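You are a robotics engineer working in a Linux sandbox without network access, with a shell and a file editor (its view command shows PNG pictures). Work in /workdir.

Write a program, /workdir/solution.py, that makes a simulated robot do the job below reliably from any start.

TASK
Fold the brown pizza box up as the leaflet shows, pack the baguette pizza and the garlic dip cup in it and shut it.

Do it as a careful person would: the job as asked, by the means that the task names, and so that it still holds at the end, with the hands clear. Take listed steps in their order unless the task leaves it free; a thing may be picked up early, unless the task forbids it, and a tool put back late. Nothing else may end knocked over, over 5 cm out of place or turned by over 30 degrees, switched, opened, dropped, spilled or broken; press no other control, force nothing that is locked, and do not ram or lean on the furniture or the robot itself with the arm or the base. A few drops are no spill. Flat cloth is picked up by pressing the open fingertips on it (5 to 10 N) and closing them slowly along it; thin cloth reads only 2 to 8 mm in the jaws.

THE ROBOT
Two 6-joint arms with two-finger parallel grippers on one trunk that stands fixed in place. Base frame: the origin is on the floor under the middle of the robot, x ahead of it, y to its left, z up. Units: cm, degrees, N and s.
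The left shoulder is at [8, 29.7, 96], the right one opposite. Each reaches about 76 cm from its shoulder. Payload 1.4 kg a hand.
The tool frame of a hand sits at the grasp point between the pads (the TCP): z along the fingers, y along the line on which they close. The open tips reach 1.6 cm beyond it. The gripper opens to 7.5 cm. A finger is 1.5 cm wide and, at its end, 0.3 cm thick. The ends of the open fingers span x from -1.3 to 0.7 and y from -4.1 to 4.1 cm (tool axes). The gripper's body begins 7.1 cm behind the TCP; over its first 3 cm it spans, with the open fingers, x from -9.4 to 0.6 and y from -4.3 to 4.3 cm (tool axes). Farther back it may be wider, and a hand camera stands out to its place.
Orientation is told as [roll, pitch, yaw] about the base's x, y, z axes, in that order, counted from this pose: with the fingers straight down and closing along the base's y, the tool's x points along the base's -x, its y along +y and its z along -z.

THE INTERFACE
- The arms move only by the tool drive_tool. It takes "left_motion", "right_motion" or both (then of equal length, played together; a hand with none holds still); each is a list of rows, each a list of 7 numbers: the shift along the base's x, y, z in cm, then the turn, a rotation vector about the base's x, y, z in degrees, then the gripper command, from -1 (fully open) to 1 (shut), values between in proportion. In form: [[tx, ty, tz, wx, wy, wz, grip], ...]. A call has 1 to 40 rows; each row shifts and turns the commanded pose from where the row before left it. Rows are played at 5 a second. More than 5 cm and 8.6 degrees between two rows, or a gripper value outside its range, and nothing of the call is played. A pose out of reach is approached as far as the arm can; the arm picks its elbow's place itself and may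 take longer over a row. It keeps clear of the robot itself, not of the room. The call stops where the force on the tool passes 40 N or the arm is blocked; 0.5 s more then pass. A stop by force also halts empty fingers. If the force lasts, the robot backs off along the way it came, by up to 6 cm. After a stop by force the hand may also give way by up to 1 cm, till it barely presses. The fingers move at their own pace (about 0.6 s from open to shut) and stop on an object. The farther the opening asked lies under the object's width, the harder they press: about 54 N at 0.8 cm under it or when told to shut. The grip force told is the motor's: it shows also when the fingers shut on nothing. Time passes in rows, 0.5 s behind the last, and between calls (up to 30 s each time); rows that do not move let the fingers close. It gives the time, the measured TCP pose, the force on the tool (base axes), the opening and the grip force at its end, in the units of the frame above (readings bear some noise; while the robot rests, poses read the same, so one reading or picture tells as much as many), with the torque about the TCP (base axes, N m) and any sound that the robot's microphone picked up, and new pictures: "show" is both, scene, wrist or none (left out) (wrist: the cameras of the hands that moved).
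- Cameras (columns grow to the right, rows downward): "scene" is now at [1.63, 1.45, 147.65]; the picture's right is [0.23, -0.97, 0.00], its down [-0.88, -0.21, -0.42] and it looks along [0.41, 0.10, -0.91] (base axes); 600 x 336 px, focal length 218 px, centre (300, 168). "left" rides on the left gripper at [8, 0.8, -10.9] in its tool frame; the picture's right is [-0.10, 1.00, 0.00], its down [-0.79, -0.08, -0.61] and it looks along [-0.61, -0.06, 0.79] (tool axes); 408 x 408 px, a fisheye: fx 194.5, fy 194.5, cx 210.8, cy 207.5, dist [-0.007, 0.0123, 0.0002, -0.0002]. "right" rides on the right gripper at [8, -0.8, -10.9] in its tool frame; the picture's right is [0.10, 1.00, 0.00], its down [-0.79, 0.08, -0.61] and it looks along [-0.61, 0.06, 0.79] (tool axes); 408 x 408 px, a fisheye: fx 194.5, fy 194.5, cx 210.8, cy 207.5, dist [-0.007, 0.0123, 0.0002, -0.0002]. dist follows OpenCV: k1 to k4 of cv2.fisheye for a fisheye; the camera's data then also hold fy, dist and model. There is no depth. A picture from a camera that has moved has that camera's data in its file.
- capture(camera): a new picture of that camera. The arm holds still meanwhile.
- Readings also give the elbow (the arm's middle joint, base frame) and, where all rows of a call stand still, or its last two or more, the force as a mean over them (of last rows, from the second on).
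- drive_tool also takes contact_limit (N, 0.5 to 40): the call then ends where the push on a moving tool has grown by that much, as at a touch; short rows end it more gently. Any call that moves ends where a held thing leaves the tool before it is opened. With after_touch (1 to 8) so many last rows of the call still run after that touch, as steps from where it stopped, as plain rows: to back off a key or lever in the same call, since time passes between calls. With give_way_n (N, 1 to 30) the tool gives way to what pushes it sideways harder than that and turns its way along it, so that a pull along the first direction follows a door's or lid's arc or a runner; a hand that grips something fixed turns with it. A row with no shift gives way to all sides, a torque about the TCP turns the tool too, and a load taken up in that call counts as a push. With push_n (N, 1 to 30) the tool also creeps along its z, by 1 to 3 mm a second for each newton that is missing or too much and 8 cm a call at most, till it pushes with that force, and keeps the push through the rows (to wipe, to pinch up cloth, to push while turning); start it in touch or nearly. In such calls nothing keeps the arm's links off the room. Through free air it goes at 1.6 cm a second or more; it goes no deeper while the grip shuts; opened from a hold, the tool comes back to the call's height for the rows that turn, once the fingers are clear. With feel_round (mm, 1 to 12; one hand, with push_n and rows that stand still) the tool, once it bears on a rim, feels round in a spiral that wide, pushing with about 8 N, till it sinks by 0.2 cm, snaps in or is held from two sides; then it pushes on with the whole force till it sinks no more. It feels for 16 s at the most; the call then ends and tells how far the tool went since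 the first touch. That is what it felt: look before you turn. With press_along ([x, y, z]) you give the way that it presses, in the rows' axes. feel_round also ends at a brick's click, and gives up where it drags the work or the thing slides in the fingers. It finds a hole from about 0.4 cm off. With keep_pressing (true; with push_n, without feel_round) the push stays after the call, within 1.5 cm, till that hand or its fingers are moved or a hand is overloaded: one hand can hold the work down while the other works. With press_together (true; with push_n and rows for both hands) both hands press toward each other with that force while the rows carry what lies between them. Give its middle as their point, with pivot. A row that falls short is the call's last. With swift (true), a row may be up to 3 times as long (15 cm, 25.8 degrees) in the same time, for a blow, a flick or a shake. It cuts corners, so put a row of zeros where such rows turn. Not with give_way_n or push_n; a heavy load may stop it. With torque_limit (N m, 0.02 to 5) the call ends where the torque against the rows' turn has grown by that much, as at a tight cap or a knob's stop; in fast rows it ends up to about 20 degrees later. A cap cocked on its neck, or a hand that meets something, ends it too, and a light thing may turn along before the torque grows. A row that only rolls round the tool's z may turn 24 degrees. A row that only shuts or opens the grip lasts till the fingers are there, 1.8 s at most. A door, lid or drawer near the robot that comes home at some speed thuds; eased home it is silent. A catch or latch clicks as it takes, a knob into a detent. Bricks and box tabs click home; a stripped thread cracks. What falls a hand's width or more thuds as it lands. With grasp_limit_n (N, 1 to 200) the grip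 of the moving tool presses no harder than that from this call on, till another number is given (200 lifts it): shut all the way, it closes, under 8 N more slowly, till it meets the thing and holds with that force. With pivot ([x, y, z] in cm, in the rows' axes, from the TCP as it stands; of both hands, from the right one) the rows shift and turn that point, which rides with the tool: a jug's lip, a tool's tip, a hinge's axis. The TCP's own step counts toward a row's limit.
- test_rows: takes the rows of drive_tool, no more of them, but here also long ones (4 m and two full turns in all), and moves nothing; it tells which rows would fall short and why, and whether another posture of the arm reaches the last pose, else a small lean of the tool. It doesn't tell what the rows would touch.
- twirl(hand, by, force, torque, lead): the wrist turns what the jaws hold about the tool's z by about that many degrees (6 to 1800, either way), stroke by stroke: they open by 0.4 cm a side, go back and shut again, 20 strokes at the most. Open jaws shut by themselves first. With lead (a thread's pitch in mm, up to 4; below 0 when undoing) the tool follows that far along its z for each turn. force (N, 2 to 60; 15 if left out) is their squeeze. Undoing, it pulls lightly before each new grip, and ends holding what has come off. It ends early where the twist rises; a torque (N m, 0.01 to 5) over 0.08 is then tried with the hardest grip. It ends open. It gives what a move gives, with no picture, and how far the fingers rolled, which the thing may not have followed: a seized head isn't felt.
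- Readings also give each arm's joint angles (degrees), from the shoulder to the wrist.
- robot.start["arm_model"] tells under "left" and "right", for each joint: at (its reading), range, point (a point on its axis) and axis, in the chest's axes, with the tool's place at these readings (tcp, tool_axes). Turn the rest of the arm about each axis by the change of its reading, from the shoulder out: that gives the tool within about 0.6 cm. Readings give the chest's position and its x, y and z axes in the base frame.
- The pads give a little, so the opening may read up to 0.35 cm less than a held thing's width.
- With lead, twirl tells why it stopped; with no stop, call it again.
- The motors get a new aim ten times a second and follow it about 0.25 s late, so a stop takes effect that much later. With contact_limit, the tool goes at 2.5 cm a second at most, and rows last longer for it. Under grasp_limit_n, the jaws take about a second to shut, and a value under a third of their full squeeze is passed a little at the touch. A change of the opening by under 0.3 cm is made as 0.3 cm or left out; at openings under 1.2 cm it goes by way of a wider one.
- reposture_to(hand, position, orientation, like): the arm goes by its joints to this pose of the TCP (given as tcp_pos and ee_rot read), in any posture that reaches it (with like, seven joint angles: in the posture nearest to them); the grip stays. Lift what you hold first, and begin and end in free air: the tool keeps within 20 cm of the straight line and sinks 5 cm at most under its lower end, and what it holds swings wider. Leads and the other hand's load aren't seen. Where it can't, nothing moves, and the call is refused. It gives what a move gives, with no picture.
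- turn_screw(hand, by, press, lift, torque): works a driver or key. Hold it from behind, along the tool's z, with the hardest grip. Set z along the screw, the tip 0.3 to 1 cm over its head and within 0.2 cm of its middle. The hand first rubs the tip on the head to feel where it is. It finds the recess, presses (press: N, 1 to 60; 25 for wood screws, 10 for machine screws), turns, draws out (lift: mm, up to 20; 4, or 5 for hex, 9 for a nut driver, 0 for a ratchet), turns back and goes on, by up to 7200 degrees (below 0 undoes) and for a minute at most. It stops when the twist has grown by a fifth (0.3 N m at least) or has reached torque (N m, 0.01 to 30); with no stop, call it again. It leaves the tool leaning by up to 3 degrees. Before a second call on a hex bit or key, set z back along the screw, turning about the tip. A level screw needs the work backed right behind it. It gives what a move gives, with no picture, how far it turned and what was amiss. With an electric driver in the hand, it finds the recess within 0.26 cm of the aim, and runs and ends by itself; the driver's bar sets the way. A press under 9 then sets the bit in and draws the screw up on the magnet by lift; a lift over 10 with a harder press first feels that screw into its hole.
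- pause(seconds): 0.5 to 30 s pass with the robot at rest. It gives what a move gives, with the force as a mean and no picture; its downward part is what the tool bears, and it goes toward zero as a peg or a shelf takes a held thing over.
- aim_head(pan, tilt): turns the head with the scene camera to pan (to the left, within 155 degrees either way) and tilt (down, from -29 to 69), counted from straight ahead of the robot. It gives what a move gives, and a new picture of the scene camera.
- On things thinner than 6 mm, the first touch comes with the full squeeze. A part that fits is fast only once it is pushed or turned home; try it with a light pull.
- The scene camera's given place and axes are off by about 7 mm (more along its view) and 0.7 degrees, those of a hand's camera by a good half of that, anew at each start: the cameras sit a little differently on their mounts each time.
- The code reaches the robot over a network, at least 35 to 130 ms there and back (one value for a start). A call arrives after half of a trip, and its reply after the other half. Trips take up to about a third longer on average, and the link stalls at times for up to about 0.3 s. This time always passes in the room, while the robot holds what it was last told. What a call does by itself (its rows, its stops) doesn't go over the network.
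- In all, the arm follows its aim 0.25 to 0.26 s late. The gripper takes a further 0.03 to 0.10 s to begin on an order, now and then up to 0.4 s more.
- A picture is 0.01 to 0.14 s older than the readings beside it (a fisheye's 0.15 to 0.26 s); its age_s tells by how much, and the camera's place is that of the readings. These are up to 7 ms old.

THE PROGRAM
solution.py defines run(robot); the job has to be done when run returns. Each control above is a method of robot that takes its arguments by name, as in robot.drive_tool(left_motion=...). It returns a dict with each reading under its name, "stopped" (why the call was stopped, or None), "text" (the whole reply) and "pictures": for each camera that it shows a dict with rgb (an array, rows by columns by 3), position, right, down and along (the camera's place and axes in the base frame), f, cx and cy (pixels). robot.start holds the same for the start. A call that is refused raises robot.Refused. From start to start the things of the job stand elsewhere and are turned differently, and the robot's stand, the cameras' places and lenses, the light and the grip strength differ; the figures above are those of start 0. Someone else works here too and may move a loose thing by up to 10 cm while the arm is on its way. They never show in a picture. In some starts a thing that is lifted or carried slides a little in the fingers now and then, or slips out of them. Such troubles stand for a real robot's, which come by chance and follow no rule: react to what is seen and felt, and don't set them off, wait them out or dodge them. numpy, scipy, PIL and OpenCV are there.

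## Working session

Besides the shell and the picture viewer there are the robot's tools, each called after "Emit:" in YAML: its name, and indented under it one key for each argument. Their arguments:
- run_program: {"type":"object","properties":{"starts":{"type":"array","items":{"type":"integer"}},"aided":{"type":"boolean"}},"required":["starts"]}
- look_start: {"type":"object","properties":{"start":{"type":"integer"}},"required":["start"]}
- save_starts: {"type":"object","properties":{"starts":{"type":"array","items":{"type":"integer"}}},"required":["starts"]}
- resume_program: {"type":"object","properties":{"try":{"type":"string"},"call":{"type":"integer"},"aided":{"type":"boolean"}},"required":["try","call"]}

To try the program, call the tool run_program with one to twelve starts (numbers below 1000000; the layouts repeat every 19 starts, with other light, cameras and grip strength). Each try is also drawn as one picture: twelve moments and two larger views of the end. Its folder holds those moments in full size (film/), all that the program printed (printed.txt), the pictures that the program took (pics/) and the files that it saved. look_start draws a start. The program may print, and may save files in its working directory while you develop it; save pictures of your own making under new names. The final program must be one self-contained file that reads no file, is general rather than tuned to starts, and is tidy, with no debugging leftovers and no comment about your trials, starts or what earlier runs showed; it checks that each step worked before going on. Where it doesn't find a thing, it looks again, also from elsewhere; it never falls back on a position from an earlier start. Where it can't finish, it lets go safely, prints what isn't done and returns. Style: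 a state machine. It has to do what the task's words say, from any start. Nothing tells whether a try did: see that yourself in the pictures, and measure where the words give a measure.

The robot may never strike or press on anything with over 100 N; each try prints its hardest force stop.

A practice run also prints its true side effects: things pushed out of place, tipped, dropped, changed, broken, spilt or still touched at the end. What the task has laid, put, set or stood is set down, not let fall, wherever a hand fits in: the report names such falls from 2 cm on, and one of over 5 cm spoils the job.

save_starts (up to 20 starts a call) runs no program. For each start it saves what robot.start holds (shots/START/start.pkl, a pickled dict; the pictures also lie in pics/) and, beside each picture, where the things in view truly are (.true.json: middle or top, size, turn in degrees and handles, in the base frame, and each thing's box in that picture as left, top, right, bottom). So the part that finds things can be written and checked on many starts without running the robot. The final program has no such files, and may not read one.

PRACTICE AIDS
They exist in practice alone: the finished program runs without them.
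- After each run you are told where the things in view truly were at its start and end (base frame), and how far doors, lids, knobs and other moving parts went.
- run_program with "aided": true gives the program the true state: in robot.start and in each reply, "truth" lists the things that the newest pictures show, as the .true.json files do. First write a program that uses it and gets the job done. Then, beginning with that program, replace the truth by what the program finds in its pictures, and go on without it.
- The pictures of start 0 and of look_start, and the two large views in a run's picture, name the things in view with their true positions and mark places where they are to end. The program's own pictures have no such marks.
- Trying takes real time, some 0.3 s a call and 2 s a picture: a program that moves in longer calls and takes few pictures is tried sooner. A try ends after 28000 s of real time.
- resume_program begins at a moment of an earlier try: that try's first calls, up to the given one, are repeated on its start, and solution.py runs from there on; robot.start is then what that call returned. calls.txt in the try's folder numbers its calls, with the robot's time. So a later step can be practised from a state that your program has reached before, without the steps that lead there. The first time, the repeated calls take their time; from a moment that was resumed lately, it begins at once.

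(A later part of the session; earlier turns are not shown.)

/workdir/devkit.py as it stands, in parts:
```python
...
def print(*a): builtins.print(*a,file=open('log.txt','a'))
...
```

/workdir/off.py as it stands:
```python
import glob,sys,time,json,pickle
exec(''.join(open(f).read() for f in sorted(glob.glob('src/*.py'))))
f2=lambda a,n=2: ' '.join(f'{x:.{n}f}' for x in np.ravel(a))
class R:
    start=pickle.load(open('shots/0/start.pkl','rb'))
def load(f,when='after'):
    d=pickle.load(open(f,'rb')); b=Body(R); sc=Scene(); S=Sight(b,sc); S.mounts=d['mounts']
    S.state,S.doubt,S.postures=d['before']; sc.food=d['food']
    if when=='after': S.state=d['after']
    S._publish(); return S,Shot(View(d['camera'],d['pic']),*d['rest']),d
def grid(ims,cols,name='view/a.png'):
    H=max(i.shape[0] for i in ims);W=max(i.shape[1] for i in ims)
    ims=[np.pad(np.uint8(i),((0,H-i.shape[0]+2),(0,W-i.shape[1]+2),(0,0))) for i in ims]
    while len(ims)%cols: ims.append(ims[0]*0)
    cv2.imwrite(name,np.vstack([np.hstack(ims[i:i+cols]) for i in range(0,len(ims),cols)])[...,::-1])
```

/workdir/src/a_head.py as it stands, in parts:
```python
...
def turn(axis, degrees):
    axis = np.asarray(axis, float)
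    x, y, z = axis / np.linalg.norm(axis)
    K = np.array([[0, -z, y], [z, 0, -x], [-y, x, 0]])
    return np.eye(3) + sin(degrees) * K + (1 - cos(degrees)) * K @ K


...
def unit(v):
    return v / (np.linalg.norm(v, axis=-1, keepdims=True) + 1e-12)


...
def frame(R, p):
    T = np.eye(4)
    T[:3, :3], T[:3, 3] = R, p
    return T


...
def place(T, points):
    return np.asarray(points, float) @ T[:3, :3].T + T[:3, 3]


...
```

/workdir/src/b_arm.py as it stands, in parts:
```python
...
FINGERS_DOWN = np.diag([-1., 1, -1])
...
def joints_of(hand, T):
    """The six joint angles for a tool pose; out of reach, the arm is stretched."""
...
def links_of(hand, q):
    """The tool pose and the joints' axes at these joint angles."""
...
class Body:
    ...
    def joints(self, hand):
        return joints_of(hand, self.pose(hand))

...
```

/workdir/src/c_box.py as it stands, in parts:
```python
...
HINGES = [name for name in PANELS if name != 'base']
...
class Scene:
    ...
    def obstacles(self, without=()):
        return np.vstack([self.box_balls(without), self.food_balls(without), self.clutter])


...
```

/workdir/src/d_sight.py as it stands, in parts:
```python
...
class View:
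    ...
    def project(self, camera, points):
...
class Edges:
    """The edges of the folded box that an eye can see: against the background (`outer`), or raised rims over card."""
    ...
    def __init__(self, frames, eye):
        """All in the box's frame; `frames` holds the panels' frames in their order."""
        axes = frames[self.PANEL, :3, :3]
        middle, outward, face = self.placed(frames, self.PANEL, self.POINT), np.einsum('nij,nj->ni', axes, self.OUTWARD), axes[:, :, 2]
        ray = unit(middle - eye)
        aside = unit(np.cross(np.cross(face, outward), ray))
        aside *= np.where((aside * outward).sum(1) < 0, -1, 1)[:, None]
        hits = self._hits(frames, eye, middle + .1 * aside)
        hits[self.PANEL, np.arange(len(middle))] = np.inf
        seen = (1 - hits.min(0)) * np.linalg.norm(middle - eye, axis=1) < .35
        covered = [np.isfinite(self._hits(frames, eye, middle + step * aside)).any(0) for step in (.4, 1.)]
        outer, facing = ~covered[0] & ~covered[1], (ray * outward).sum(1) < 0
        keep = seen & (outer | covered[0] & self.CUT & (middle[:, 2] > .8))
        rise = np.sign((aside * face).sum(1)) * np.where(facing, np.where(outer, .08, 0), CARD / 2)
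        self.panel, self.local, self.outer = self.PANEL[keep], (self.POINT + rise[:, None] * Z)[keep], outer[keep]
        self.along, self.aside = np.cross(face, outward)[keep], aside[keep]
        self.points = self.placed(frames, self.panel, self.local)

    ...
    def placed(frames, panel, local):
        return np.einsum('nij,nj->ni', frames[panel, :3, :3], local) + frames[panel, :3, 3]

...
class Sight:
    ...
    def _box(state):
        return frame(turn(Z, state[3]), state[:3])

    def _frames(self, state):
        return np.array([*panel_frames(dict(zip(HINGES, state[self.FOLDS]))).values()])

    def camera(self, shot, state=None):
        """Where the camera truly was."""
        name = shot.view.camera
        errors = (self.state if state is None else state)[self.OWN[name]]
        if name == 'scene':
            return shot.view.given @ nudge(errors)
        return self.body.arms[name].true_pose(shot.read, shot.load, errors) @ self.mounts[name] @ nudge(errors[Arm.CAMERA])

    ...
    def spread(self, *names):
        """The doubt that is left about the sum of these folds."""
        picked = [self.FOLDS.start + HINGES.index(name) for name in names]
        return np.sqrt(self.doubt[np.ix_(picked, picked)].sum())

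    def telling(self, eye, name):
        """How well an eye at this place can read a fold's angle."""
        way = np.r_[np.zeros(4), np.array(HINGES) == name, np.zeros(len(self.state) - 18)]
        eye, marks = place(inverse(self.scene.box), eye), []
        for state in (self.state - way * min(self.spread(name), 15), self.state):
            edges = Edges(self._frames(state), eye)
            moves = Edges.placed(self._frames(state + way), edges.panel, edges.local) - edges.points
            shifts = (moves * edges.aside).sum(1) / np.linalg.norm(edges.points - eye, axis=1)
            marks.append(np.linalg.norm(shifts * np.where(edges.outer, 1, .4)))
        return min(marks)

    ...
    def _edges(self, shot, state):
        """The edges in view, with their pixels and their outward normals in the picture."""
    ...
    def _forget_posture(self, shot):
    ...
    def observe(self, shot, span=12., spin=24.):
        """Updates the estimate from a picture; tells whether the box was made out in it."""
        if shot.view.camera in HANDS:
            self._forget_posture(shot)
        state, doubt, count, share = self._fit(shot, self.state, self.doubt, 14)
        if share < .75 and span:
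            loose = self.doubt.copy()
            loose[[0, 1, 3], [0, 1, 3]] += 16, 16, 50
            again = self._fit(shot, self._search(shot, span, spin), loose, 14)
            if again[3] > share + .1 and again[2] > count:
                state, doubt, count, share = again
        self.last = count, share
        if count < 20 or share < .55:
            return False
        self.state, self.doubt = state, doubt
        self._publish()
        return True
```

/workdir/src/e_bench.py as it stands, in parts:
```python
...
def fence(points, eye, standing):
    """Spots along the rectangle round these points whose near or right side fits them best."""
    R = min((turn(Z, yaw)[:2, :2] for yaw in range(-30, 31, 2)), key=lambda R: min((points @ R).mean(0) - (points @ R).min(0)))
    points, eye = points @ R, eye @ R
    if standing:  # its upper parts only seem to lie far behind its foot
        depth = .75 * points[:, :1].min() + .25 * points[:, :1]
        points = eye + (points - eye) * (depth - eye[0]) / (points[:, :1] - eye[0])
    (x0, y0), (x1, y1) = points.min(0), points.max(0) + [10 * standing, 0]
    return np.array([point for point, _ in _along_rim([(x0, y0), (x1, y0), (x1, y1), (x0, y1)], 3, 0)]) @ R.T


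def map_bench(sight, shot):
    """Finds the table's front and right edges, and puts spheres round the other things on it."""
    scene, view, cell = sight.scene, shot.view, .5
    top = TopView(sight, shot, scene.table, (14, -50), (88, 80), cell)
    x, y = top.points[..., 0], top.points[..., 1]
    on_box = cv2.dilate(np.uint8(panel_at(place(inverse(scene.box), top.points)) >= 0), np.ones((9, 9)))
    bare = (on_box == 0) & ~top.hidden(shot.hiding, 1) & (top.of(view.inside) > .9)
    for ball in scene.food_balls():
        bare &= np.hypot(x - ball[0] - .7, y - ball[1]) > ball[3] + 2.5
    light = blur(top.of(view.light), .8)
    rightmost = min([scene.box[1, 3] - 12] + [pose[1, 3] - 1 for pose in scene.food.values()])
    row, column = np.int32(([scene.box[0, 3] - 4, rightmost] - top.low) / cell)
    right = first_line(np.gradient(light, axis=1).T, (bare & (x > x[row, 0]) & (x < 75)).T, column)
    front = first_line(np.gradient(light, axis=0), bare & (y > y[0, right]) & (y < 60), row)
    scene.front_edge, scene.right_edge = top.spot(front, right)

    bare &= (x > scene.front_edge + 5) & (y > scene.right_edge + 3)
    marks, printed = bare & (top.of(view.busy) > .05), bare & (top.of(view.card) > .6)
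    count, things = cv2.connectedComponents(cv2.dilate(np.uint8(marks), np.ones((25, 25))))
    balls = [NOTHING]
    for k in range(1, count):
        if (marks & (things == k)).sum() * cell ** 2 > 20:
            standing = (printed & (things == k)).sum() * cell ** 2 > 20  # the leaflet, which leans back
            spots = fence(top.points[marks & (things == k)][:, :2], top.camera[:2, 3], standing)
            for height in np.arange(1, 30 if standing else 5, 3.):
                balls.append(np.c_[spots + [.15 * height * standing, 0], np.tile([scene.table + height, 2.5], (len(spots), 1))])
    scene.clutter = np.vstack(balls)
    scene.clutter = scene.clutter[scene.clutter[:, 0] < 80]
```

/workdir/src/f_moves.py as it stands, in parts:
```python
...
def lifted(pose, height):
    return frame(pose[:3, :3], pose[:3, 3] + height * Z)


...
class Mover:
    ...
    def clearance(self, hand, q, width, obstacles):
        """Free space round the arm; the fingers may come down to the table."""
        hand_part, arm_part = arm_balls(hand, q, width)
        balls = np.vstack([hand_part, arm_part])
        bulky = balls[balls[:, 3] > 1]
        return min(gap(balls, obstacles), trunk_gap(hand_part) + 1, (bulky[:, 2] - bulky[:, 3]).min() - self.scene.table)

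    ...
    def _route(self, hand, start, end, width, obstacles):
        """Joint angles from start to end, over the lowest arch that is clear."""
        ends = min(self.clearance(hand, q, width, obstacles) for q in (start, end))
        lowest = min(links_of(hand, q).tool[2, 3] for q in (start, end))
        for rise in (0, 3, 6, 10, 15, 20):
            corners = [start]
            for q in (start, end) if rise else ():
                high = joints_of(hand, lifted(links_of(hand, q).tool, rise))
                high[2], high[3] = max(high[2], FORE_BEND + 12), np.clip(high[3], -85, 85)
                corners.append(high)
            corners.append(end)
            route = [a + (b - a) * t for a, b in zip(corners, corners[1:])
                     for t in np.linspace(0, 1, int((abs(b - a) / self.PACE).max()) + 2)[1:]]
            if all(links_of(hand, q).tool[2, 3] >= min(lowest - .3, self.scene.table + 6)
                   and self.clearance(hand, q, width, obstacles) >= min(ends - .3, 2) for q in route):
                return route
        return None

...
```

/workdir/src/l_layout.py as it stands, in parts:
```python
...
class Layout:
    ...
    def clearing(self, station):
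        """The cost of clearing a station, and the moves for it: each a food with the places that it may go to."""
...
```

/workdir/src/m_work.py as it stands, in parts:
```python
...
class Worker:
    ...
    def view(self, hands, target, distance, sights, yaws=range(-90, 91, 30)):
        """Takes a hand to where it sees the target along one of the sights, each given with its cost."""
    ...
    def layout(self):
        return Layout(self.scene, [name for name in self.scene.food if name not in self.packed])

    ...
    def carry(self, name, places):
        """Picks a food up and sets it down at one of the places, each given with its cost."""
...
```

Emit:
run_program:
  starts: [15,14]
  aided: true

```text
start 15: the program ran to its end; ended at 98 s after 37 calls; force stops 0; side effects: none; picture: runs/060_start15/film.png
truly, at the start (base frame, cm): brown pizza box middle [38.2, 20.7, 74.1], turned 2.0 degrees; baguette pizza middle [28.8, -8.0, 75.3], turned -141.0 degrees; brown pizza box inside top [38.2, 20.9, 74.3], turned 2.0 degrees; garlic dip cup middle [46.4, -4.7, 75.4], turned -157.0 degrees; brown pizza box left back ear middle [26.5, 31.9, 74.1], turned to 0.0 degrees (shut 90.0, open 0.0); brown pizza box left side middle [27.0, 20.3, 74.1], turned to 0.0 degrees (shut 90.0, open 0.0); brown pizza box back wall middle [37.7, 32.4, 74.1], turned to -0.0 degrees (shut 90.0, open 0.0); brown pizza box left lid wing middle [27.0, 43.5, 74.1], turned to 0.0 degrees (shut 90.0, open 0.0); brown pizza box left front ear middle [27.4, 8.3, 74.1], turned to -0.0 degrees (shut 90.0, open 0.0); brown pizza box lid middle [37.3, 43.6, 74.1], turned to 0.0 degrees (shut 90.0, open 0.0); brown pizza box front wall middle [38.6, 9.0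, 74.1], turned to -0.0 degrees (shut 90.0, open 0.0); brown pizza box right back ear middle [48.9, 32.8, 74.1], turned to 0.0 degrees (shut 90.0, open 0.0); brown pizza box right side middle [49.4, 21.1, 74.1], turned to 0.0 degrees (shut 90.0, open 0.0); brown pizza box wall top middle [38.7, 6.5, 74.1], turned to 0.0 degrees (shut 90.0, open 0.0); brown pizza box inner wall middle [38.8, 4.0, 74.1], turned to 0.0 degrees (shut 90.0, open 0.0); brown pizza box right lid wing middle [47.5, 44.3, 74.1], turned to 0.0 degrees (shut 90.0, open 0.0)
truly, at the end (base frame, cm): brown pizza box middle [38.2, 20.7, 74.1], turned 2.0 degrees; baguette pizza middle [55.0, -12.3, 75.3], turned -179.0 degrees; brown pizza box inside top [38.2, 20.9, 74.3], turned 2.0 degrees; garlic dip cup middle [46.4, -4.7, 75.4], turned -157.0 degrees; brown pizza box inner wall middle [38.8, 4.0, 74.1], turned to 0.0 degrees (shut 90.0, open 0.0); brown pizza box right front ear middle [49.8, 9.2, 74.1], turned to -0.0 degrees (shut 90.0, open 0.0); brown pizza box wall top middle [38.7, 6.5, 74.1], turned to 0.0 degrees (shut 90.0, open 0.0); brown pizza box front wall middle [38.6, 9.0, 74.1], turned to -0.0 degrees (shut 90.0, open 0.0); brown pizza box left lid wing middle [27.0, 43.5, 74.1], turned to 0.0 degrees (shut 90.0, open 0.0); brown pizza box left front ear middle [27.4, 8.3, 74.1], turned to -0.0 degrees (shut 90.0, open 0.0); leaflet middle [68.1, 17.4, 87.3], turned -94.0 degrees; brown pizza box right side middle [49.4, 21.1, 74.1], turned to 0.0 degrees (shut 90.0, open 0.0); brown pizza box lid flap middle [36.9, 54.4, 74.1], turned to 0.0 degrees (shut 90.0, open 0.0); brown pizza box lid middle [37.3, 43.6, 74.1], turned to 0.0 degrees (shut 90.0, open 0.0); brown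 pizza box left back ear middle [26.5, 31.9, 74.1], turned to 0.0 degrees (shut 90.0, open 0.0); brown pizza box back wall middle [37.7, 32.4, 74.1], turned to -0.0 degrees (shut 90.0, open 0.0)
truly, parts that move: brown pizza box left back ear turns from 90 (shut) to 0 (open) degrees: 0 at the start, 0 to 0 on the way, 0 at the end; brown pizza box left side turns from 90 (shut) to 0 (open) degrees: 0 at the start, 0 to 0 on the way, 0 at the end; brown pizza box back wall turns from 90 (shut) to 0 (open) degrees: -0 at the start, -0 to -0 on the way, -0 at the end; brown pizza box left lid wing turns from 90 (shut) to 0 (open) degrees: 0 at the start, 0 to 0 on the way, 0 at the end; brown pizza box left front ear turns from 90 (shut) to 0 (open) degrees: -0 at the start, -0 to -0 on the way, -0 at the end; brown pizza box lid turns from 90 (shut) to 0 (open) degrees: 0 at the start, 0 to 0 on the way, 0 at the end; brown pizza box front wall turns from 90 (shut) to 0 (open) degrees: -0 at the start, -0 to -0 on the way, -0 at the end; brown pizza box right back ear turns from 90 (shut) to 0 (open) degrees: 0 at the start, 0 to 0 on the way, 0 at the end

start 14: the program ran to its end; ended at 382 s after 152 calls; force stops 0; side effects: none; picture: runs/060_start14/film.png
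truly, at the start (base frame, cm): brown pizza box middle [42.3, 7.5, 74.1], turned 5.0 degrees; baguette pizza middle [42.9, -18.7, 75.3], turned 151.0 degrees; brown pizza box inside top [42.3, 7.6, 74.3], turned 5.0 degrees; garlic dip cup middle [59.8, -13.9, 75.4], turned -13.0 degrees; brown pizza box left side middle [31.2, 6.5, 74.1], turned to 0.0 degrees (shut 90.0, open 0.0); brown pizza box left back ear middle [30.2, 18.1, 74.1], turned to 0.0 degrees (shut 90.0, open 0.0); brown pizza box back wall middle [41.3, 19.2, 74.1], turned to -0.0 degrees (shut 90.0, open 0.0); brown pizza box left front ear middle [32.2, -5.4, 74.1], turned to -0.0 degrees (shut 90.0, open 0.0); brown pizza box left lid wing middle [30.1, 29.7, 74.1], turned to 0.0 degrees (shut 90.0, open 0.0); brown pizza box inner wall middle [43.8, -9.1, 74.1], turned to 0.0 degrees (shut 90.0, open 0.0); brown pizza box front wall middle [43.4, -4.2, 74.1], turned to -0.0 degrees (shut 90.0, open 0.0); brown pizza box lid middle [40.4, 30.3, 74.1], turned to 0.0 degrees (shut 90.0, open 0.0); brown pizza box wall top middle [43.6, -6.7, 74.1], turned to 0.0 degrees (shut 90.0, open 0.0); brown pizza box right side middle [53.5, 8.4, 74.1], turned to 0.0 degrees (shut 90.0, open 0.0); brown pizza box right back ear middle [52.5, 20.1, 74.1], turned to 0.0 degrees (shut 90.0, open 0.0); brown pizza box right lid wing middle [50.6, 31.5, 74.1], turned to 0.0 degrees (shut 90.0, open 0.0)
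truly, at the end (base frame, cm): brown pizza box middle [40.2, 14.4, 74.2], turned 1.0 degrees; baguette pizza middle [42.9, -18.7, 75.3], turned 151.0 degrees; brown pizza box inside top [40.2, 14.5, 74.3], turned 1.0 degrees; garlic dip cup middle [59.8, -13.9, 75.4], turned -13.0 degrees; brown pizza box left side middle [31.0, 14.2, 76.3], turned to 86.4 degrees (shut 90.0, open 0.0); brown pizza box left back ear middle [30.5, 25.8, 76.3], turned to -8.0 degrees (shut 90.0, open 0.0); brown pizza box back wall middle [40.0, 26.1, 74.2], turned to 0.0 degrees (shut 90.0, open 0.0); brown pizza box right side middle [49.5, 14.5, 76.3], turned to 81.2 degrees (shut 90.0, open 0.0); brown pizza box left front ear middle [30.8, 2.3, 76.3], turned to -7.7 degrees (shut 90.0, open 0.0); brown pizza box front wall middle [40.4, 2.6, 74.2], turned to 0.0 degrees (shut 90.0, open 0.0); brown pizza box wall top middle [40.4, 0.1, 74.2], turned to -0.0 degrees (shut 90.0, open 0.0); brown pizza box lid middle [39.8, 37.3, 74.2], turned to -0.0 degrees (shut 90.0, open 0.0); brown pizza box right front ear middle [49.7, 2.6, 76.3], turned to 0.7 degrees (shut 90.0, open 0.0); brown pizza box left lid wing middle [29.5, 37.4, 74.2], turned to -0.0 degrees (shut 90.0, open 0.0); brown pizza box inner wall middle [40.4, -2.3, 74.2], turned to -0.0 degrees (shut 90.0, open 0.0); brown pizza box right lid wing middle [50.0, 37.7, 74.2], turned to 0.0 degrees (shut 90.0, open 0.0)
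truly, parts that move: brown pizza box left side turns from 90 (shut) to 0 (open) degrees: 0 at the start, 0 to 147.6 on the way, 86.4 at the end; brown pizza box left back ear turns from 90 (shut) to 0 (open) degrees: 0 at the start, -27.2 to 0.2 on the way, -8 at the end; brown pizza box back wall turns from 90 (shut) to 0 (open) degrees: -0 at the start, -0 to 0.1 on the way, 0 at the end; brown pizza box left front ear turns from 90 (shut) to 0 (open) degrees: -0 at the start, -26.7 to 0.3 on the way, -7.7 at the end; brown pizza box left lid wing turns from 90 (shut) to 0 (open) degrees: 0 at the start, 0 to 0 on the way, -0 at the end; brown pizza box inner wall turns from 90 (shut) to 0 (open) degrees: 0 at the start, 0 to 0 on the way, -0 at the end; brown pizza box front wall turns from 90 (shut) to 0 (open) degrees: -0 at the start, -0 to 0.2 on the way, 0 at the end; brown pizza box lid turns from 90 (shut) to 0 (open) degrees: 0 at the start, -0.1 to 0 on the way, -0 at the end
```

```bash
cd /workdir; ./L 80
```

```text
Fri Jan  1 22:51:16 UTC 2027
== runs/060_start14
=== make_room at #23 t=56 #23 
SLIDE 41.9 7.5 5.5 -> 40.0 15.0 2.0
  slide from 41.9 7.5 5.5 ('left', '0 4', '0.9 -0.5 0.0', '0.0 0.0 -1.0')
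  #28 box moved -1.1 5.5 -2.0
  slide from 40.6 13.2 3.1 ('left', '0 4', '0.9 -0.5 0.0', '0.0 0.0 -1.0')
  #36 box moved -0.7 1.3 -1.0
  slid 40.0 14.5 2.2
=== raise_sides at #39 t=87 #39 
STROKE #43 t96 from -0 end 30 0.0 0.0 1.0 1.0 inset 0.99 z -0.32 skew -0.2
  felt 0.98
  -> #46 side+=9
STROKE #52 t119 from 8 end 60 0.0 0.0 1.0 1.0 inset 2.38 z -0.36 skew -0.2
  felt 2.23
  -> #55 side+=24
STROKE #61 t143 from 22 end 110 0.0 0.0 1.0 1.0 inset 2.98 z -0.29 skew 0.0
  felt 3.03
  #63 box moved -0.4 -0.1 0.0
  -> #64 side+=37
STROKE #74 t172 from 38 end 110 0.0 0.0 1.0 1.0 inset 3.59 z -0.28 skew 0.0
  -> #77 side+=57
STROKE #83 t192 from 57 end 132 0.0 0.0 1.0 1.0 inset 4.68 z -0.24 skew 0.0
  -> #86 side+=68
STROKE #92 t211 from 68 end 148 0.0 0.0 1.0 1.0 inset 5.50 z -0.25 skew 0.0
  -> #95 side+=82
  #97 see l ok 112 0.97 0.3 0.6 0.0 0.5 side+=91/82~1
  #99 see l ok 73 1.00 -0.4 0.3 0.3 0.7 side+=89/82~1
STROKE #101 t236 from -0 end 30 0.0 0.0 -1.0 1.0 inset 0.69 z -0.30 skew -0.2
  felt 0.67
  -> #104 side-=10
  #106 see l ok 225 1.00 -1.0 0.1 0.2 0.6 side+=88/81~1
STROKE #110 t258 from 11 end 60 0.0 15.0 -1.0 1.0 inset 2.27 z 0.07 skew 0.0
  felt 2.23
  -> #113 side-=23
STROKE #119 t280 from 24 end 110 0.0 15.0 -1.0 1.0 inset 2.57 z 0.11 skew 0.0
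  felt 2.49
  #122 box moved 0.6 0.2 0.0
  -> #122 side-=36
  #124 see l ok 179 1.01 -1.1 0.1 -0.1 0.7 side+=87/81~1
STROKE #128 t306 from 37 end 110 0.0 15.0 -1.0 1.0 inset 3.06 z 0.11 skew 0.0
  -> #131 side-=57
  #133 see l ok 206 0.96 -1.3 0.4 -0.1 0.7 side-=62/57~1 side+=87/81~1
  #135 see l ok 109 1.00 -1.2 0.4 -0.1 0.8 side-=62/57~1 side+=86/81~1
STROKE #137 t331 from 62 end 148 0.0 15.0 -1.0 1.0 inset 4.44 z -0.04 skew 0.0
  -> #140 side-=80
  #142 see l ok 146 1.02 -1.1 0.3 -0.1 0.9 side+=86/81~1
STROKE #146 t360 from 80 end 158 0.0 15.0 -1.0 1.0 inset 5.24 z -0.02 skew 0.0
  -> #149 side-=86 bear-=-8 fear-=-8
  #151 see l ok 199 0.89 -1.4 0.5 -0.1 0.5 side-=92/86~1 fear-=-3/-8~1 side+=85/81~1
=== fold_ears at #151 t=379 #151 
== runs/060_start15
=== make_room at #23 t=59 #23 
SLIDE 37.9 20.8 2.5 -> 39.0 15.0 2.0
CARRY baguette 28.6 -7.8 39.0 true 28.8 -8.0 75.3 -141.0 0.0 14
  #30 held right 4.45 3.3 0.1 0.3 -0.9 true 28.7 -7.9 75.3 -141.0 2.0
  #31 held right 4.49 2.7 0.2 0.2 -1.0 true 54.8 -12.4 76.4 -179.0 2.0
  set 55.4 -11.9 1.5 true 55.0 -12.3 75.3 -179.0 0.0
CARRY cup 46.3 -4.4 0.0 true 46.4 -4.7 75.4 -157.0 0.0 12
SETBACK no free way for the right hand
```

```bash
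cd /workdir; cat >> off.py <<'E'
def overlay(S,sh,d,state=None,scale=2.2,half=110,at=None):
    state=S.state if state is None else state
    panel,_,outer,px,nm=S._edges(sh,state); im=d['pic']['rgb']; im=np.clip(im*(215/np.percentile(im,90)),0,255).astype(np.uint8)
    c=np.int32(sh.view.project(S.camera(sh,state),place(S._box(state),at))) if at is not None else np.array([210,125])
    c=np.clip(c,half,np.array(im.shape[1::-1])-half); o=c-half
    im=cv2.resize(im[o[1]:o[1]+2*half,o[0]:o[0]+2*half],None,fx=scale,fy=scale,interpolation=cv2.INTER_CUBIC)
    for p,k in zip(px,outer): cv2.circle(im,tuple(np.int32((p-o+.5)*scale)),1,(0,0,255) if k else (255,0,0),-1)
    return np.ascontiguousarray(im[::-1,::-1]) if sh.view.camera!='scene' else im
def with_truth(S,d):
    x=S.state.copy()
    for n,a in d['ang'].items(): x[4+HINGES.index(n)]=a
    return x
E
cat > t.py <<'E'
exec(open('off.py').read())
ims=[]
for n in (88,97,99,133,142,151):
    S,sh,d=load(f'runs/060_start14/shot_{n:04d}.pkl'); ims.append(overlay(S,sh,d)); print(n,[f"{k} {S.scene.angles[k]:.0f}/{d['ang'][k]:.0f}" for k in ('side+','side-')])
grid(ims,3)
E
python3 t.py
```

```text
88 ['side+ 68/68', 'side- -0/0']
97 ['side+ 91/82', 'side- -0/0']
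99 ['side+ 89/82', 'side- -0/0']
133 ['side+ 87/81', 'side- 62/57']
142 ['side+ 86/81', 'side- 80/80']
151 ['side+ 85/81', 'side- 92/86']
```

View /workdir/view/a.png

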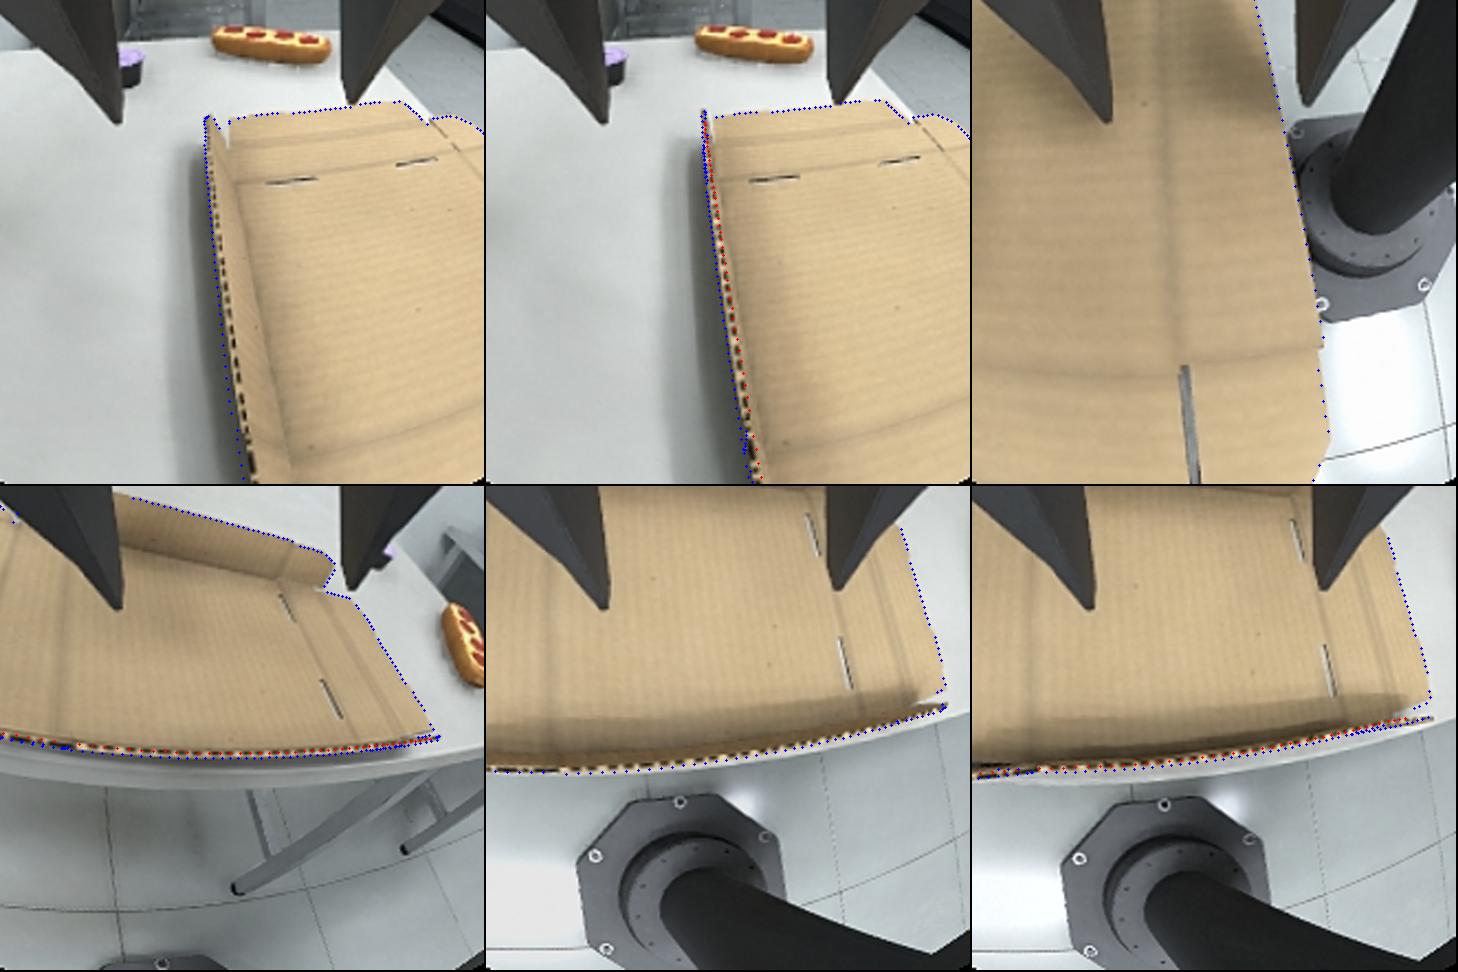

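```bash
cd /workdir; python3 - <<'E'
p='src/d_sight.py'; s=open(p).read()
a=s.index("        for state in (self.state - way * min"); b=s.index("        return min(marks)")
s=s[:a]+'''        for off in np.array([-1, 0, .7]) * min(self.spread(name), 15):
            frames = self._frames(self.state + off * way)
            edges = Edges(frames, eye)
            moves = Edges.placed(self._frames(self.state + (off + 1) * way), edges.panel, edges.local) - edges.points
            shifts = (moves * edges.aside).sum(1) / np.linalg.norm(edges.points - eye, axis=1)
            face_on = abs((unit(edges.points - eye) * frames[edges.panel, :3, 2]).sum(1))
            marks.append(np.linalg.norm(shifts * np.where(edges.outer, 1, .4) * np.minimum(face_on / .25, 1)))
'''+s[b:]
s=s.replace("        keep = seen & (outer | covered[0] & self.CUT & (middle[:, 2] > .8))\n","        keep = seen & (outer | covered[0] & self.CUT & (middle[:, 2] > .8) & (abs((ray * face).sum(1)) > .15))\n")
s=s.replace('''            self._forget_posture(shot)
''','''            self._forget_posture(shot)
        self.doubt[self.FOLDS, self.FOLDS] += np.diag((abs(self.state[self.FOLDS]) > 5) * .5 ** 2)
''')
open(p,'w').write(s)
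E
cat > t.py <<'E'
exec(open('off.py').read())
for n in (88,97,133,142,151):
    S,sh,d=load(f'runs/060_start14/shot_{n:04d}.pkl','before'); S.observe(sh); print(n,[f"{k} {S.scene.angles[k]:.0f}/{d['ang'][k]:.0f}~{S.spread(k):.1f}" for k in ('side+','side-')])
E
python3 t.py; tail -8 runs/060_start15/calls.txt | cut -c1-200; ls runs/060_start15/*.pkl | tail -3
python3 - <<'E'
exec(open('/workdir/off.py').read())
import builtins; builtins.CLASSES=globals()
n,ang,T,tag,job=pickle.load(open('runs/060_start15/state_23.pkl','rb')); c=job.scene.clutter; print(job.scene.front_edge,job.scene.right_edge); print(f2(c[(c[:,2]<76)&(c[:,1]<45)][:,:2],0))
E
```

```text
88 ['side+ 68/68~1.9', 'side- -0/0~0.3']
97 ['side+ 82/82~2.0', 'side- -0/0~0.3']
133 ['side+ 86/81~0.8', 'side- 62/57~1.2']
142 ['side+ 86/81~0.8', 'side- 81/80~1.1']
151 ['side+ 85/81~0.7', 'side- 92/86~1.1']
30 78.9 s drive_tool
31 85.9 s drive_tool
32 87.5 s drive_tool
33 89.9 s drive_tool
34 89.9 s capture
35 92.9 s drive_tool
36 93.0 s capture
37 97.6 s aim_head
runs/060_start15/shot_0034.pkl
runs/060_start15/shot_0036.pkl
runs/060_start15/state_23.pkl
23.0 -17.0
57 -4 60 -4 63 -4 66 -4 69 -4 72 -4 74 -4 75 -1 75 2 75 5 75 8 75 11 75 14 75 17 75 20 75 23 75 26 76 29 76 32 76 35 76 37 73 37 70 37 67 37 64 38 61 38 58 38 58 35 58 32 58 29 58 26 58 23 58 20 57 17 57 14 57 11 57 8 57 5 57 2 57 -1
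```

```bash
cd /workdir; sed -i 's/depth = .75 \* points\[:, :1\].min() + .25 \* points\[:, :1\]/depth = .65 * points[:, :1].min() + .35 * points[:, :1]/' src/e_bench.py
cat > t.py <<'E'
exec(open('off.py').read())
import builtins; builtins.CLASSES=globals()
n,ang,T,tag,job=pickle.load(open('runs/060_start15/state_23.pkl','rb'))
S,sh,d=load('runs/060_start15/shot_0036.pkl'); sc=job.scene; sc.food=d['food']; m=job.mover
r=dict(R.start); job.body.reading=r
for h,P in (('right',sh.read),('left',links_of('left',m.PARKED['left']).tool)):
    r[h+'_tcp_pos']=P[:3,3]; r[h+'_ee_rot']=Rotation.from_matrix(P[:3,:3]@FINGERS_DOWN).as_euler('xyz',degrees=True); job.body.aim[h]=P
print(sh.view.camera,f2(job.body.joints('right'),0))
def travel(h,pose,w):
    q0,q1=job.body.joints(h),joints_of(h,pose); ob=sc.obstacles(); print(h,f2(q0,0),'|',f2(q1,0),[round(m.clearance(h,q,w,ob),1) for q in (q0,q1)])
    print(f2([m.clearance(h,q0+(q1-q0)*t,w,ob) for t in np.linspace(0,1,12)],1), m._route(h,q0,q1,w,ob) is None); sys.exit()
m.travel=travel
name,places=job.layout().clearing(frame(turn(Z,2),[39,15,sc.table]))[1][0]; job.carry(name,places[:6] + places[6::len(places) // 12 + 1])
E
python3 t.py
```

```text
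right 17 57 49 76 9 76
right 17 57 49 76 9 76 | 38 55 63 62 0 -82 [np.float64(3.1), np.float64(3.2)]
3.1 1.5 -0.1 -1.5 -2.6 -3.0 -2.4 -1.3 -0.2 1.0 2.0 3.2 True
```

```bash
cd /workdir; python3 - <<'E'
p='src/e_bench.py'; s=open(p).read()
s=s.replace("[.15 * height * standing, 0]","[.45 * height * standing, 0]").replace("np.arange(1, 30 if standing else 5, 3.)","np.arange(1, 28 if standing else 5, 3.)")
open(p,'w').write(s)
p='src/f_moves.py'; s=open(p).read()
s=s.replace('''        for rise in (0, 3, 6, 10, 15, 20):
            corners = [start]
            for q in (start, end) if rise else ():
                high = joints_of(hand, lifted(links_of(hand, q).tool, rise))
''','''        for rise, back in ((0, 0), (3, 0), (6, 0), (10, 0), (10, 8), (15, 0), (20, 0), (20, 12), (26, 6)):
            corners = [start]
            for q in (start, end) if rise else ():
                high = joints_of(hand, frame(np.eye(3), rise * Z - back * X) @ links_of(hand, q).tool)
''')
open(p,'w').write(s)
E
cat src/h_ears.py | head -30; cat old/src1/x3.py >/dev/null
```

```text
# ---------------------------------------------------------------- the ears

FINGER_HULL = np.array([(x, s * (.3 + .28 * up), TIP - up) for up in np.arange(0, 4.5, .25)
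                        for x in np.linspace(.6, -.6 - .9 * up, 4) for s in (-1, 1)])


def free_axes(towards, leans):
    """Tool axes for shut fingers, leaning towards each of some level directions, with a cost for the lean."""
    for direction in towards:
        for lean in leans:
            for yaw in range(0, 360, 30):
                yield turn(cross(Z, direction), lean) @ grip_axes(turn(Z, yaw) @ Y), lean / 100


def blend(R0, R1, t):
    return Rotation.from_rotvec(np.clip(t, 0, 1) * Rotation.from_matrix(R1 @ R0.T).as_rotvec()).as_matrix() @ R0


class EarSweep:
    """Shut fingertips take an ear round its crease, turning from the axes R0 to R1 on the way.

    At first they must push low and far out, or the soft side tips inwards and the ear digs into the card.
    """

    def __init__(self, scene, ear, end, R0, R1):
        s, e = (1 if ear[-1] == '+' else -1), (1 if ear[0] == 'b' else -1)
        side = scene.box @ panel_frames(scene.angles)['side' + ear[-1]]
        self.root = place(side, [10.2 * s, 9.22 * e, CARD / 2])
```

```bash
cd /workdir; ls runs/041_start14 | head; for r in 039 040 041 042; do f=$(ls runs/${r}_start14/*.py 2>/dev/null | head -1); echo "-- $r"; [ -n "$f" ] && sed -n '/^def run/,$p' $f | cut -c1-260; done; tail -14 runs/041_start14/log.txt | cut -c1-170;  tail -12 runs/042_start14/log.txt | cut -c1-170
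```

```text
calls.txt
film
film.png
log.txt
pics
printed.txt
solution.py
state_e.pkl
-- 039
def run(robot):
    j=Job(robot); restore('038_start14','d',j.spy,j); j.see(); b=j.body; h='right'
    b.aim[h]=b.read_pose(h); r=Roll(j.scene.box,0,1)
    def tr(tag):
        T=inverse(j.scene.box)@b.pose(h); q=[place(T,[0,k*r.flip*b.width(h)/2,TIP])[1:] for k in (-1,1)]
        print(' ',tag,'L',f2(q[0],1),'U',f2(q[1],1),f't {atan(T[1,2],-T[2,2]):.0f} F',f2((-b.force(h)@j.scene.box[:3,:3])[1:],0),f'w {b.width(h):.2f} g {b.squeeze(h):.0f}',j.spy.state('front top inner fear- fear+ side- side+'))
    tr('start')
    b.move(h,r.goal((-9.1,6),0,0),wait=4,look=True); tr('over')
    for F in (0,5,10,15,20,25):
        b.move(h,r.goal((-9.1,4.7),0,0,(0,-F)),wait=2,speed=.6); tr(f'press {F}')
    b.move(h,r.goal((-9.1,8),0,0),wait=2,look=True); tr('up')
    b.aim['left']=b.read_pose('left'); b.opening['left']=0
    b.move('left',Goal(frame(np.eye(3),10*Z)@b.pose('left')),wait=10,look=True); tr('free')
-- 040
def run(robot):
    j=Job(robot); restore('036_start14','c',j.spy,j); j.see(); b=j.body; h='right'
    j.body.move('right',Goal(frame(np.eye(3),5*Z)@j.body.pose('right')),wait=2)
    j.front(); r,tr=j.r,j.trr; save('d',j.spy,j)
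    b.move(h,r.goal((-8.7,1.4),0,1,(0,0),opening=0),wait=6,grasp_limit_n=15); tr('pinch')
    j.release(j.holding); tr('released'); print(b.reading['text']); print(list(b.reading))
    b.move(h,r.goal((-8.7,2.4),0,1,(0,0),opening=0),wait=3); tr('lifted')
    b.move(h,wait=6,grasp_limit_n=8); tr('loose')
    b.move(h,Goal(None,0),wait=6,grasp_limit_n=50); tr('hard')
    b.move(h,r.goal((-8.7,1.4),0,1,(0,0),opening=0),wait=3); tr('down')
    b.move(h,Goal(None,1.4),wait=3); tr('open'); b.move(h,Goal(None,2),wait=3); tr('open'); b.move(h,Goal(None,4),wait=3,look=True); tr('open')
-- 041
def run(robot):
    j=Job(robot); restore('040_start14','d',j.spy,j); j.see(); b=j.body; h='right'
    r=Roll(j.scene.box,0,1)
    def tr(tag):
        T=inverse(j.scene.box)@b.pose(h); q=[place(T,[0,k*r.flip*b.width(h)/2,TIP])[1:] for k in (-1,1)]
        print(' ',tag,'L',f2(q[0],2),'U',f2(q[1],2),f't {atan(T[1,2],-T[2,2]):.0f} F',f2((-b.force(h)@j.scene.box[:3,:3])[1:],0),f'w {b.width(h):.2f} g {b.squeeze(h):.0f}',j.spy.state('front top inner fear- fear+ side- side+'))
    b.move(h,r.goal((-8.2,1.4),0,2,(0,0),opening=2),wait=3); tr('up')
    b.move(h,r.goal((-8.75,1.4),0,.95,(0,0),opening=0),wait=7,grasp_limit_n=20); tr('pinch')
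    for F in (8,16,22,28):
        b.move(h,r.goal((-8.75,1.1),0,.95,(0,-F),opening=0),wait=3,speed=.6); tr(f'press {F}')
    b.move(h,r.goal((-8.75,1.1),0,.95,(0,0),opening=0),wait=1,speed=.6); tr('eased')
    b.move(h,Goal(None,3),wait=3); tr('open')
    b.move(h,r.goal((-7.7,8),0,3),look=True); tr('left')
    T=b.pose('left'); b.move('left',Goal(T),Goal(frame(np.eye(3),6*Z)@T),wait=8); tr('free'); save('e',j.spy,j)
-- 042
def run(robot):
    j=Job(robot); restore('041_start14','e',j.spy,j); j.see(); b=j.body; h='right'
    r=Roll(j.scene.box,0,1)
    def tr(tag):
        T=inverse(j.scene.box)@b.pose(h); q=[place(T,[0,k*r.flip*b.width(h)/2,TIP])[1:] for k in (-1,1)]
        print(' ',tag,'L',f2(q[0],2),'U',f2(q[1],2),f't {atan(T[1,2],-T[2,2]):.0f} F',f2((-b.force(h)@j.scene.box[:3,:3])[1:],0),f'w {b.width(h):.2f} g {b.squeeze(h):.0f}',' '.join(f'{k}={j.spy.ang[k]:.1f}' for k in 'front top inner'.split()))
    j.mover.park('left')
    b.move(h,r.goal((-9.0,6),0,0),wait=4); tr('over')
    for F in (0,6,12,18,24,30,33):
        b.move(h,r.goal((-9.0,4.7),0,0,(0,-F)),wait=3,speed=.6); tr(f'press {F}')
    b.move(h,r.goal((-9.0,4.7),0,0),r.goal((-9.0,8),0,0),wait=10,look=True); tr('up')
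    save('f',j.spy,j)
  up L -9.91 1.32 U -7.86 1.34 t 1 F 0 0 w 2.05 g 0 #136 front=90 top=70 inner=106 fear-=90 fear+=90 side-=89 side+=90
  pinch L -9.56 1.32 U -8.69 1.32 t 0 F -0 0 w 0.87 g 34 #137 front=90 top=71 inner=109 fear-=90 fear+=90 side-=89 side+=90
  press 8 L -9.56 1.22 U -8.69 1.22 t 0 F -0 -8 w 0.87 g 34 #138 front=90 top=71 inner=109 fear-=90 fear+=90 side-=89 side+=90
  press 16 L -9.51 1.23 U -8.64 1.23 t 0 F -1 -15 w 0.87 g 34 #139 front=90 top=71 inner=109 fear-=90 fear+=90 side-=89 side+=90
  press 22 L -9.46 1.19 U -8.59 1.19 t 0 F -0 -22 w 0.87 g 34 #140 front=90 top=72 inner=108 fear-=90 fear+=90 side-=89 side+=90
  press 28 L -9.43 1.08 U -8.56 1.08 t -0 F -0 -26 w 0.87 g 34 #141 front=90 top=74 inner=106 fear-=90 fear+=90 side-=89 side+=90
  eased L -9.57 1.16 U -8.70 1.15 t -0 F 2 0 w 0.87 g 34 #142 front=90 top=75 inner=105 fear-=90 fear+=90 side-=89 side+=90
  open L -10.37 1.54 U -7.39 1.55 t 0 F 0 -1 w 2.98 g 0 #143 front=90 top=75 inner=103 fear-=90 fear+=90 side-=89 side+=90
  left L -10.59 7.99 U -7.61 7.98 t -0 F 3 1 w 2.98 g 0 #144 front=90 top=75 inner=103 fear-=90 fear+=90 side-=89 side+=90
  free L -10.57 8.04 U -7.59 8.04 t -0 F 0 -0 w 2.98 g 0 #145 front=90 top=76 inner=103 fear-=90 fear+=90 side-=88 side+=90
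SAVED e at call 145
  over L -8.69 6.42 U -8.69 6.42 t 0 F -2 0 w 0.00 g 0 front=89.5 top=75.6 inner=103.2
  press 0 L -8.75 5.22 U -8.75 5.22 t 0 F 0 -0 w 0.00 g 0 front=89.5 top=75.6 inner=103.2
  #149 ! heard: click, click
  press 6 L -8.72 4.97 U -8.72 4.97 t 0 F -0 -6 w 0.00 g 0 front=89.4 top=80.9 inner=98.0
  press 12 L -8.70 4.95 U -8.70 4.95 t 0 F 0 -12 w 0.00 g 0 front=89.4 top=80.9 inner=98.0
  press 18 L -8.60 4.91 U -8.60 4.91 t 1 F -0 -18 w 0.00 g 0 front=89.4 top=82.3 inner=96.6
  press 24 L -8.58 4.87 U -8.58 4.87 t 1 F 1 -22 w 0.00 g 0 front=89.4 top=87.0 inner=92.0
  press 30 L -8.65 4.68 U -8.65 4.68 t 0 F -2 -28 w 0.00 g 1 front=89.5 top=91.5 inner=87.6
  press 33 L -8.72 4.22 U -8.72 4.22 t 0 F -1 -30 w 0.00 g 0 front=89.6 top=93.7 inner=85.4
  up L -8.74 8.51 U -8.74 8.51 t 0 F 0 -1 w 0.00 g 0 front=89.3 top=93.9 inner=85.2
SAVED f at call 155
```

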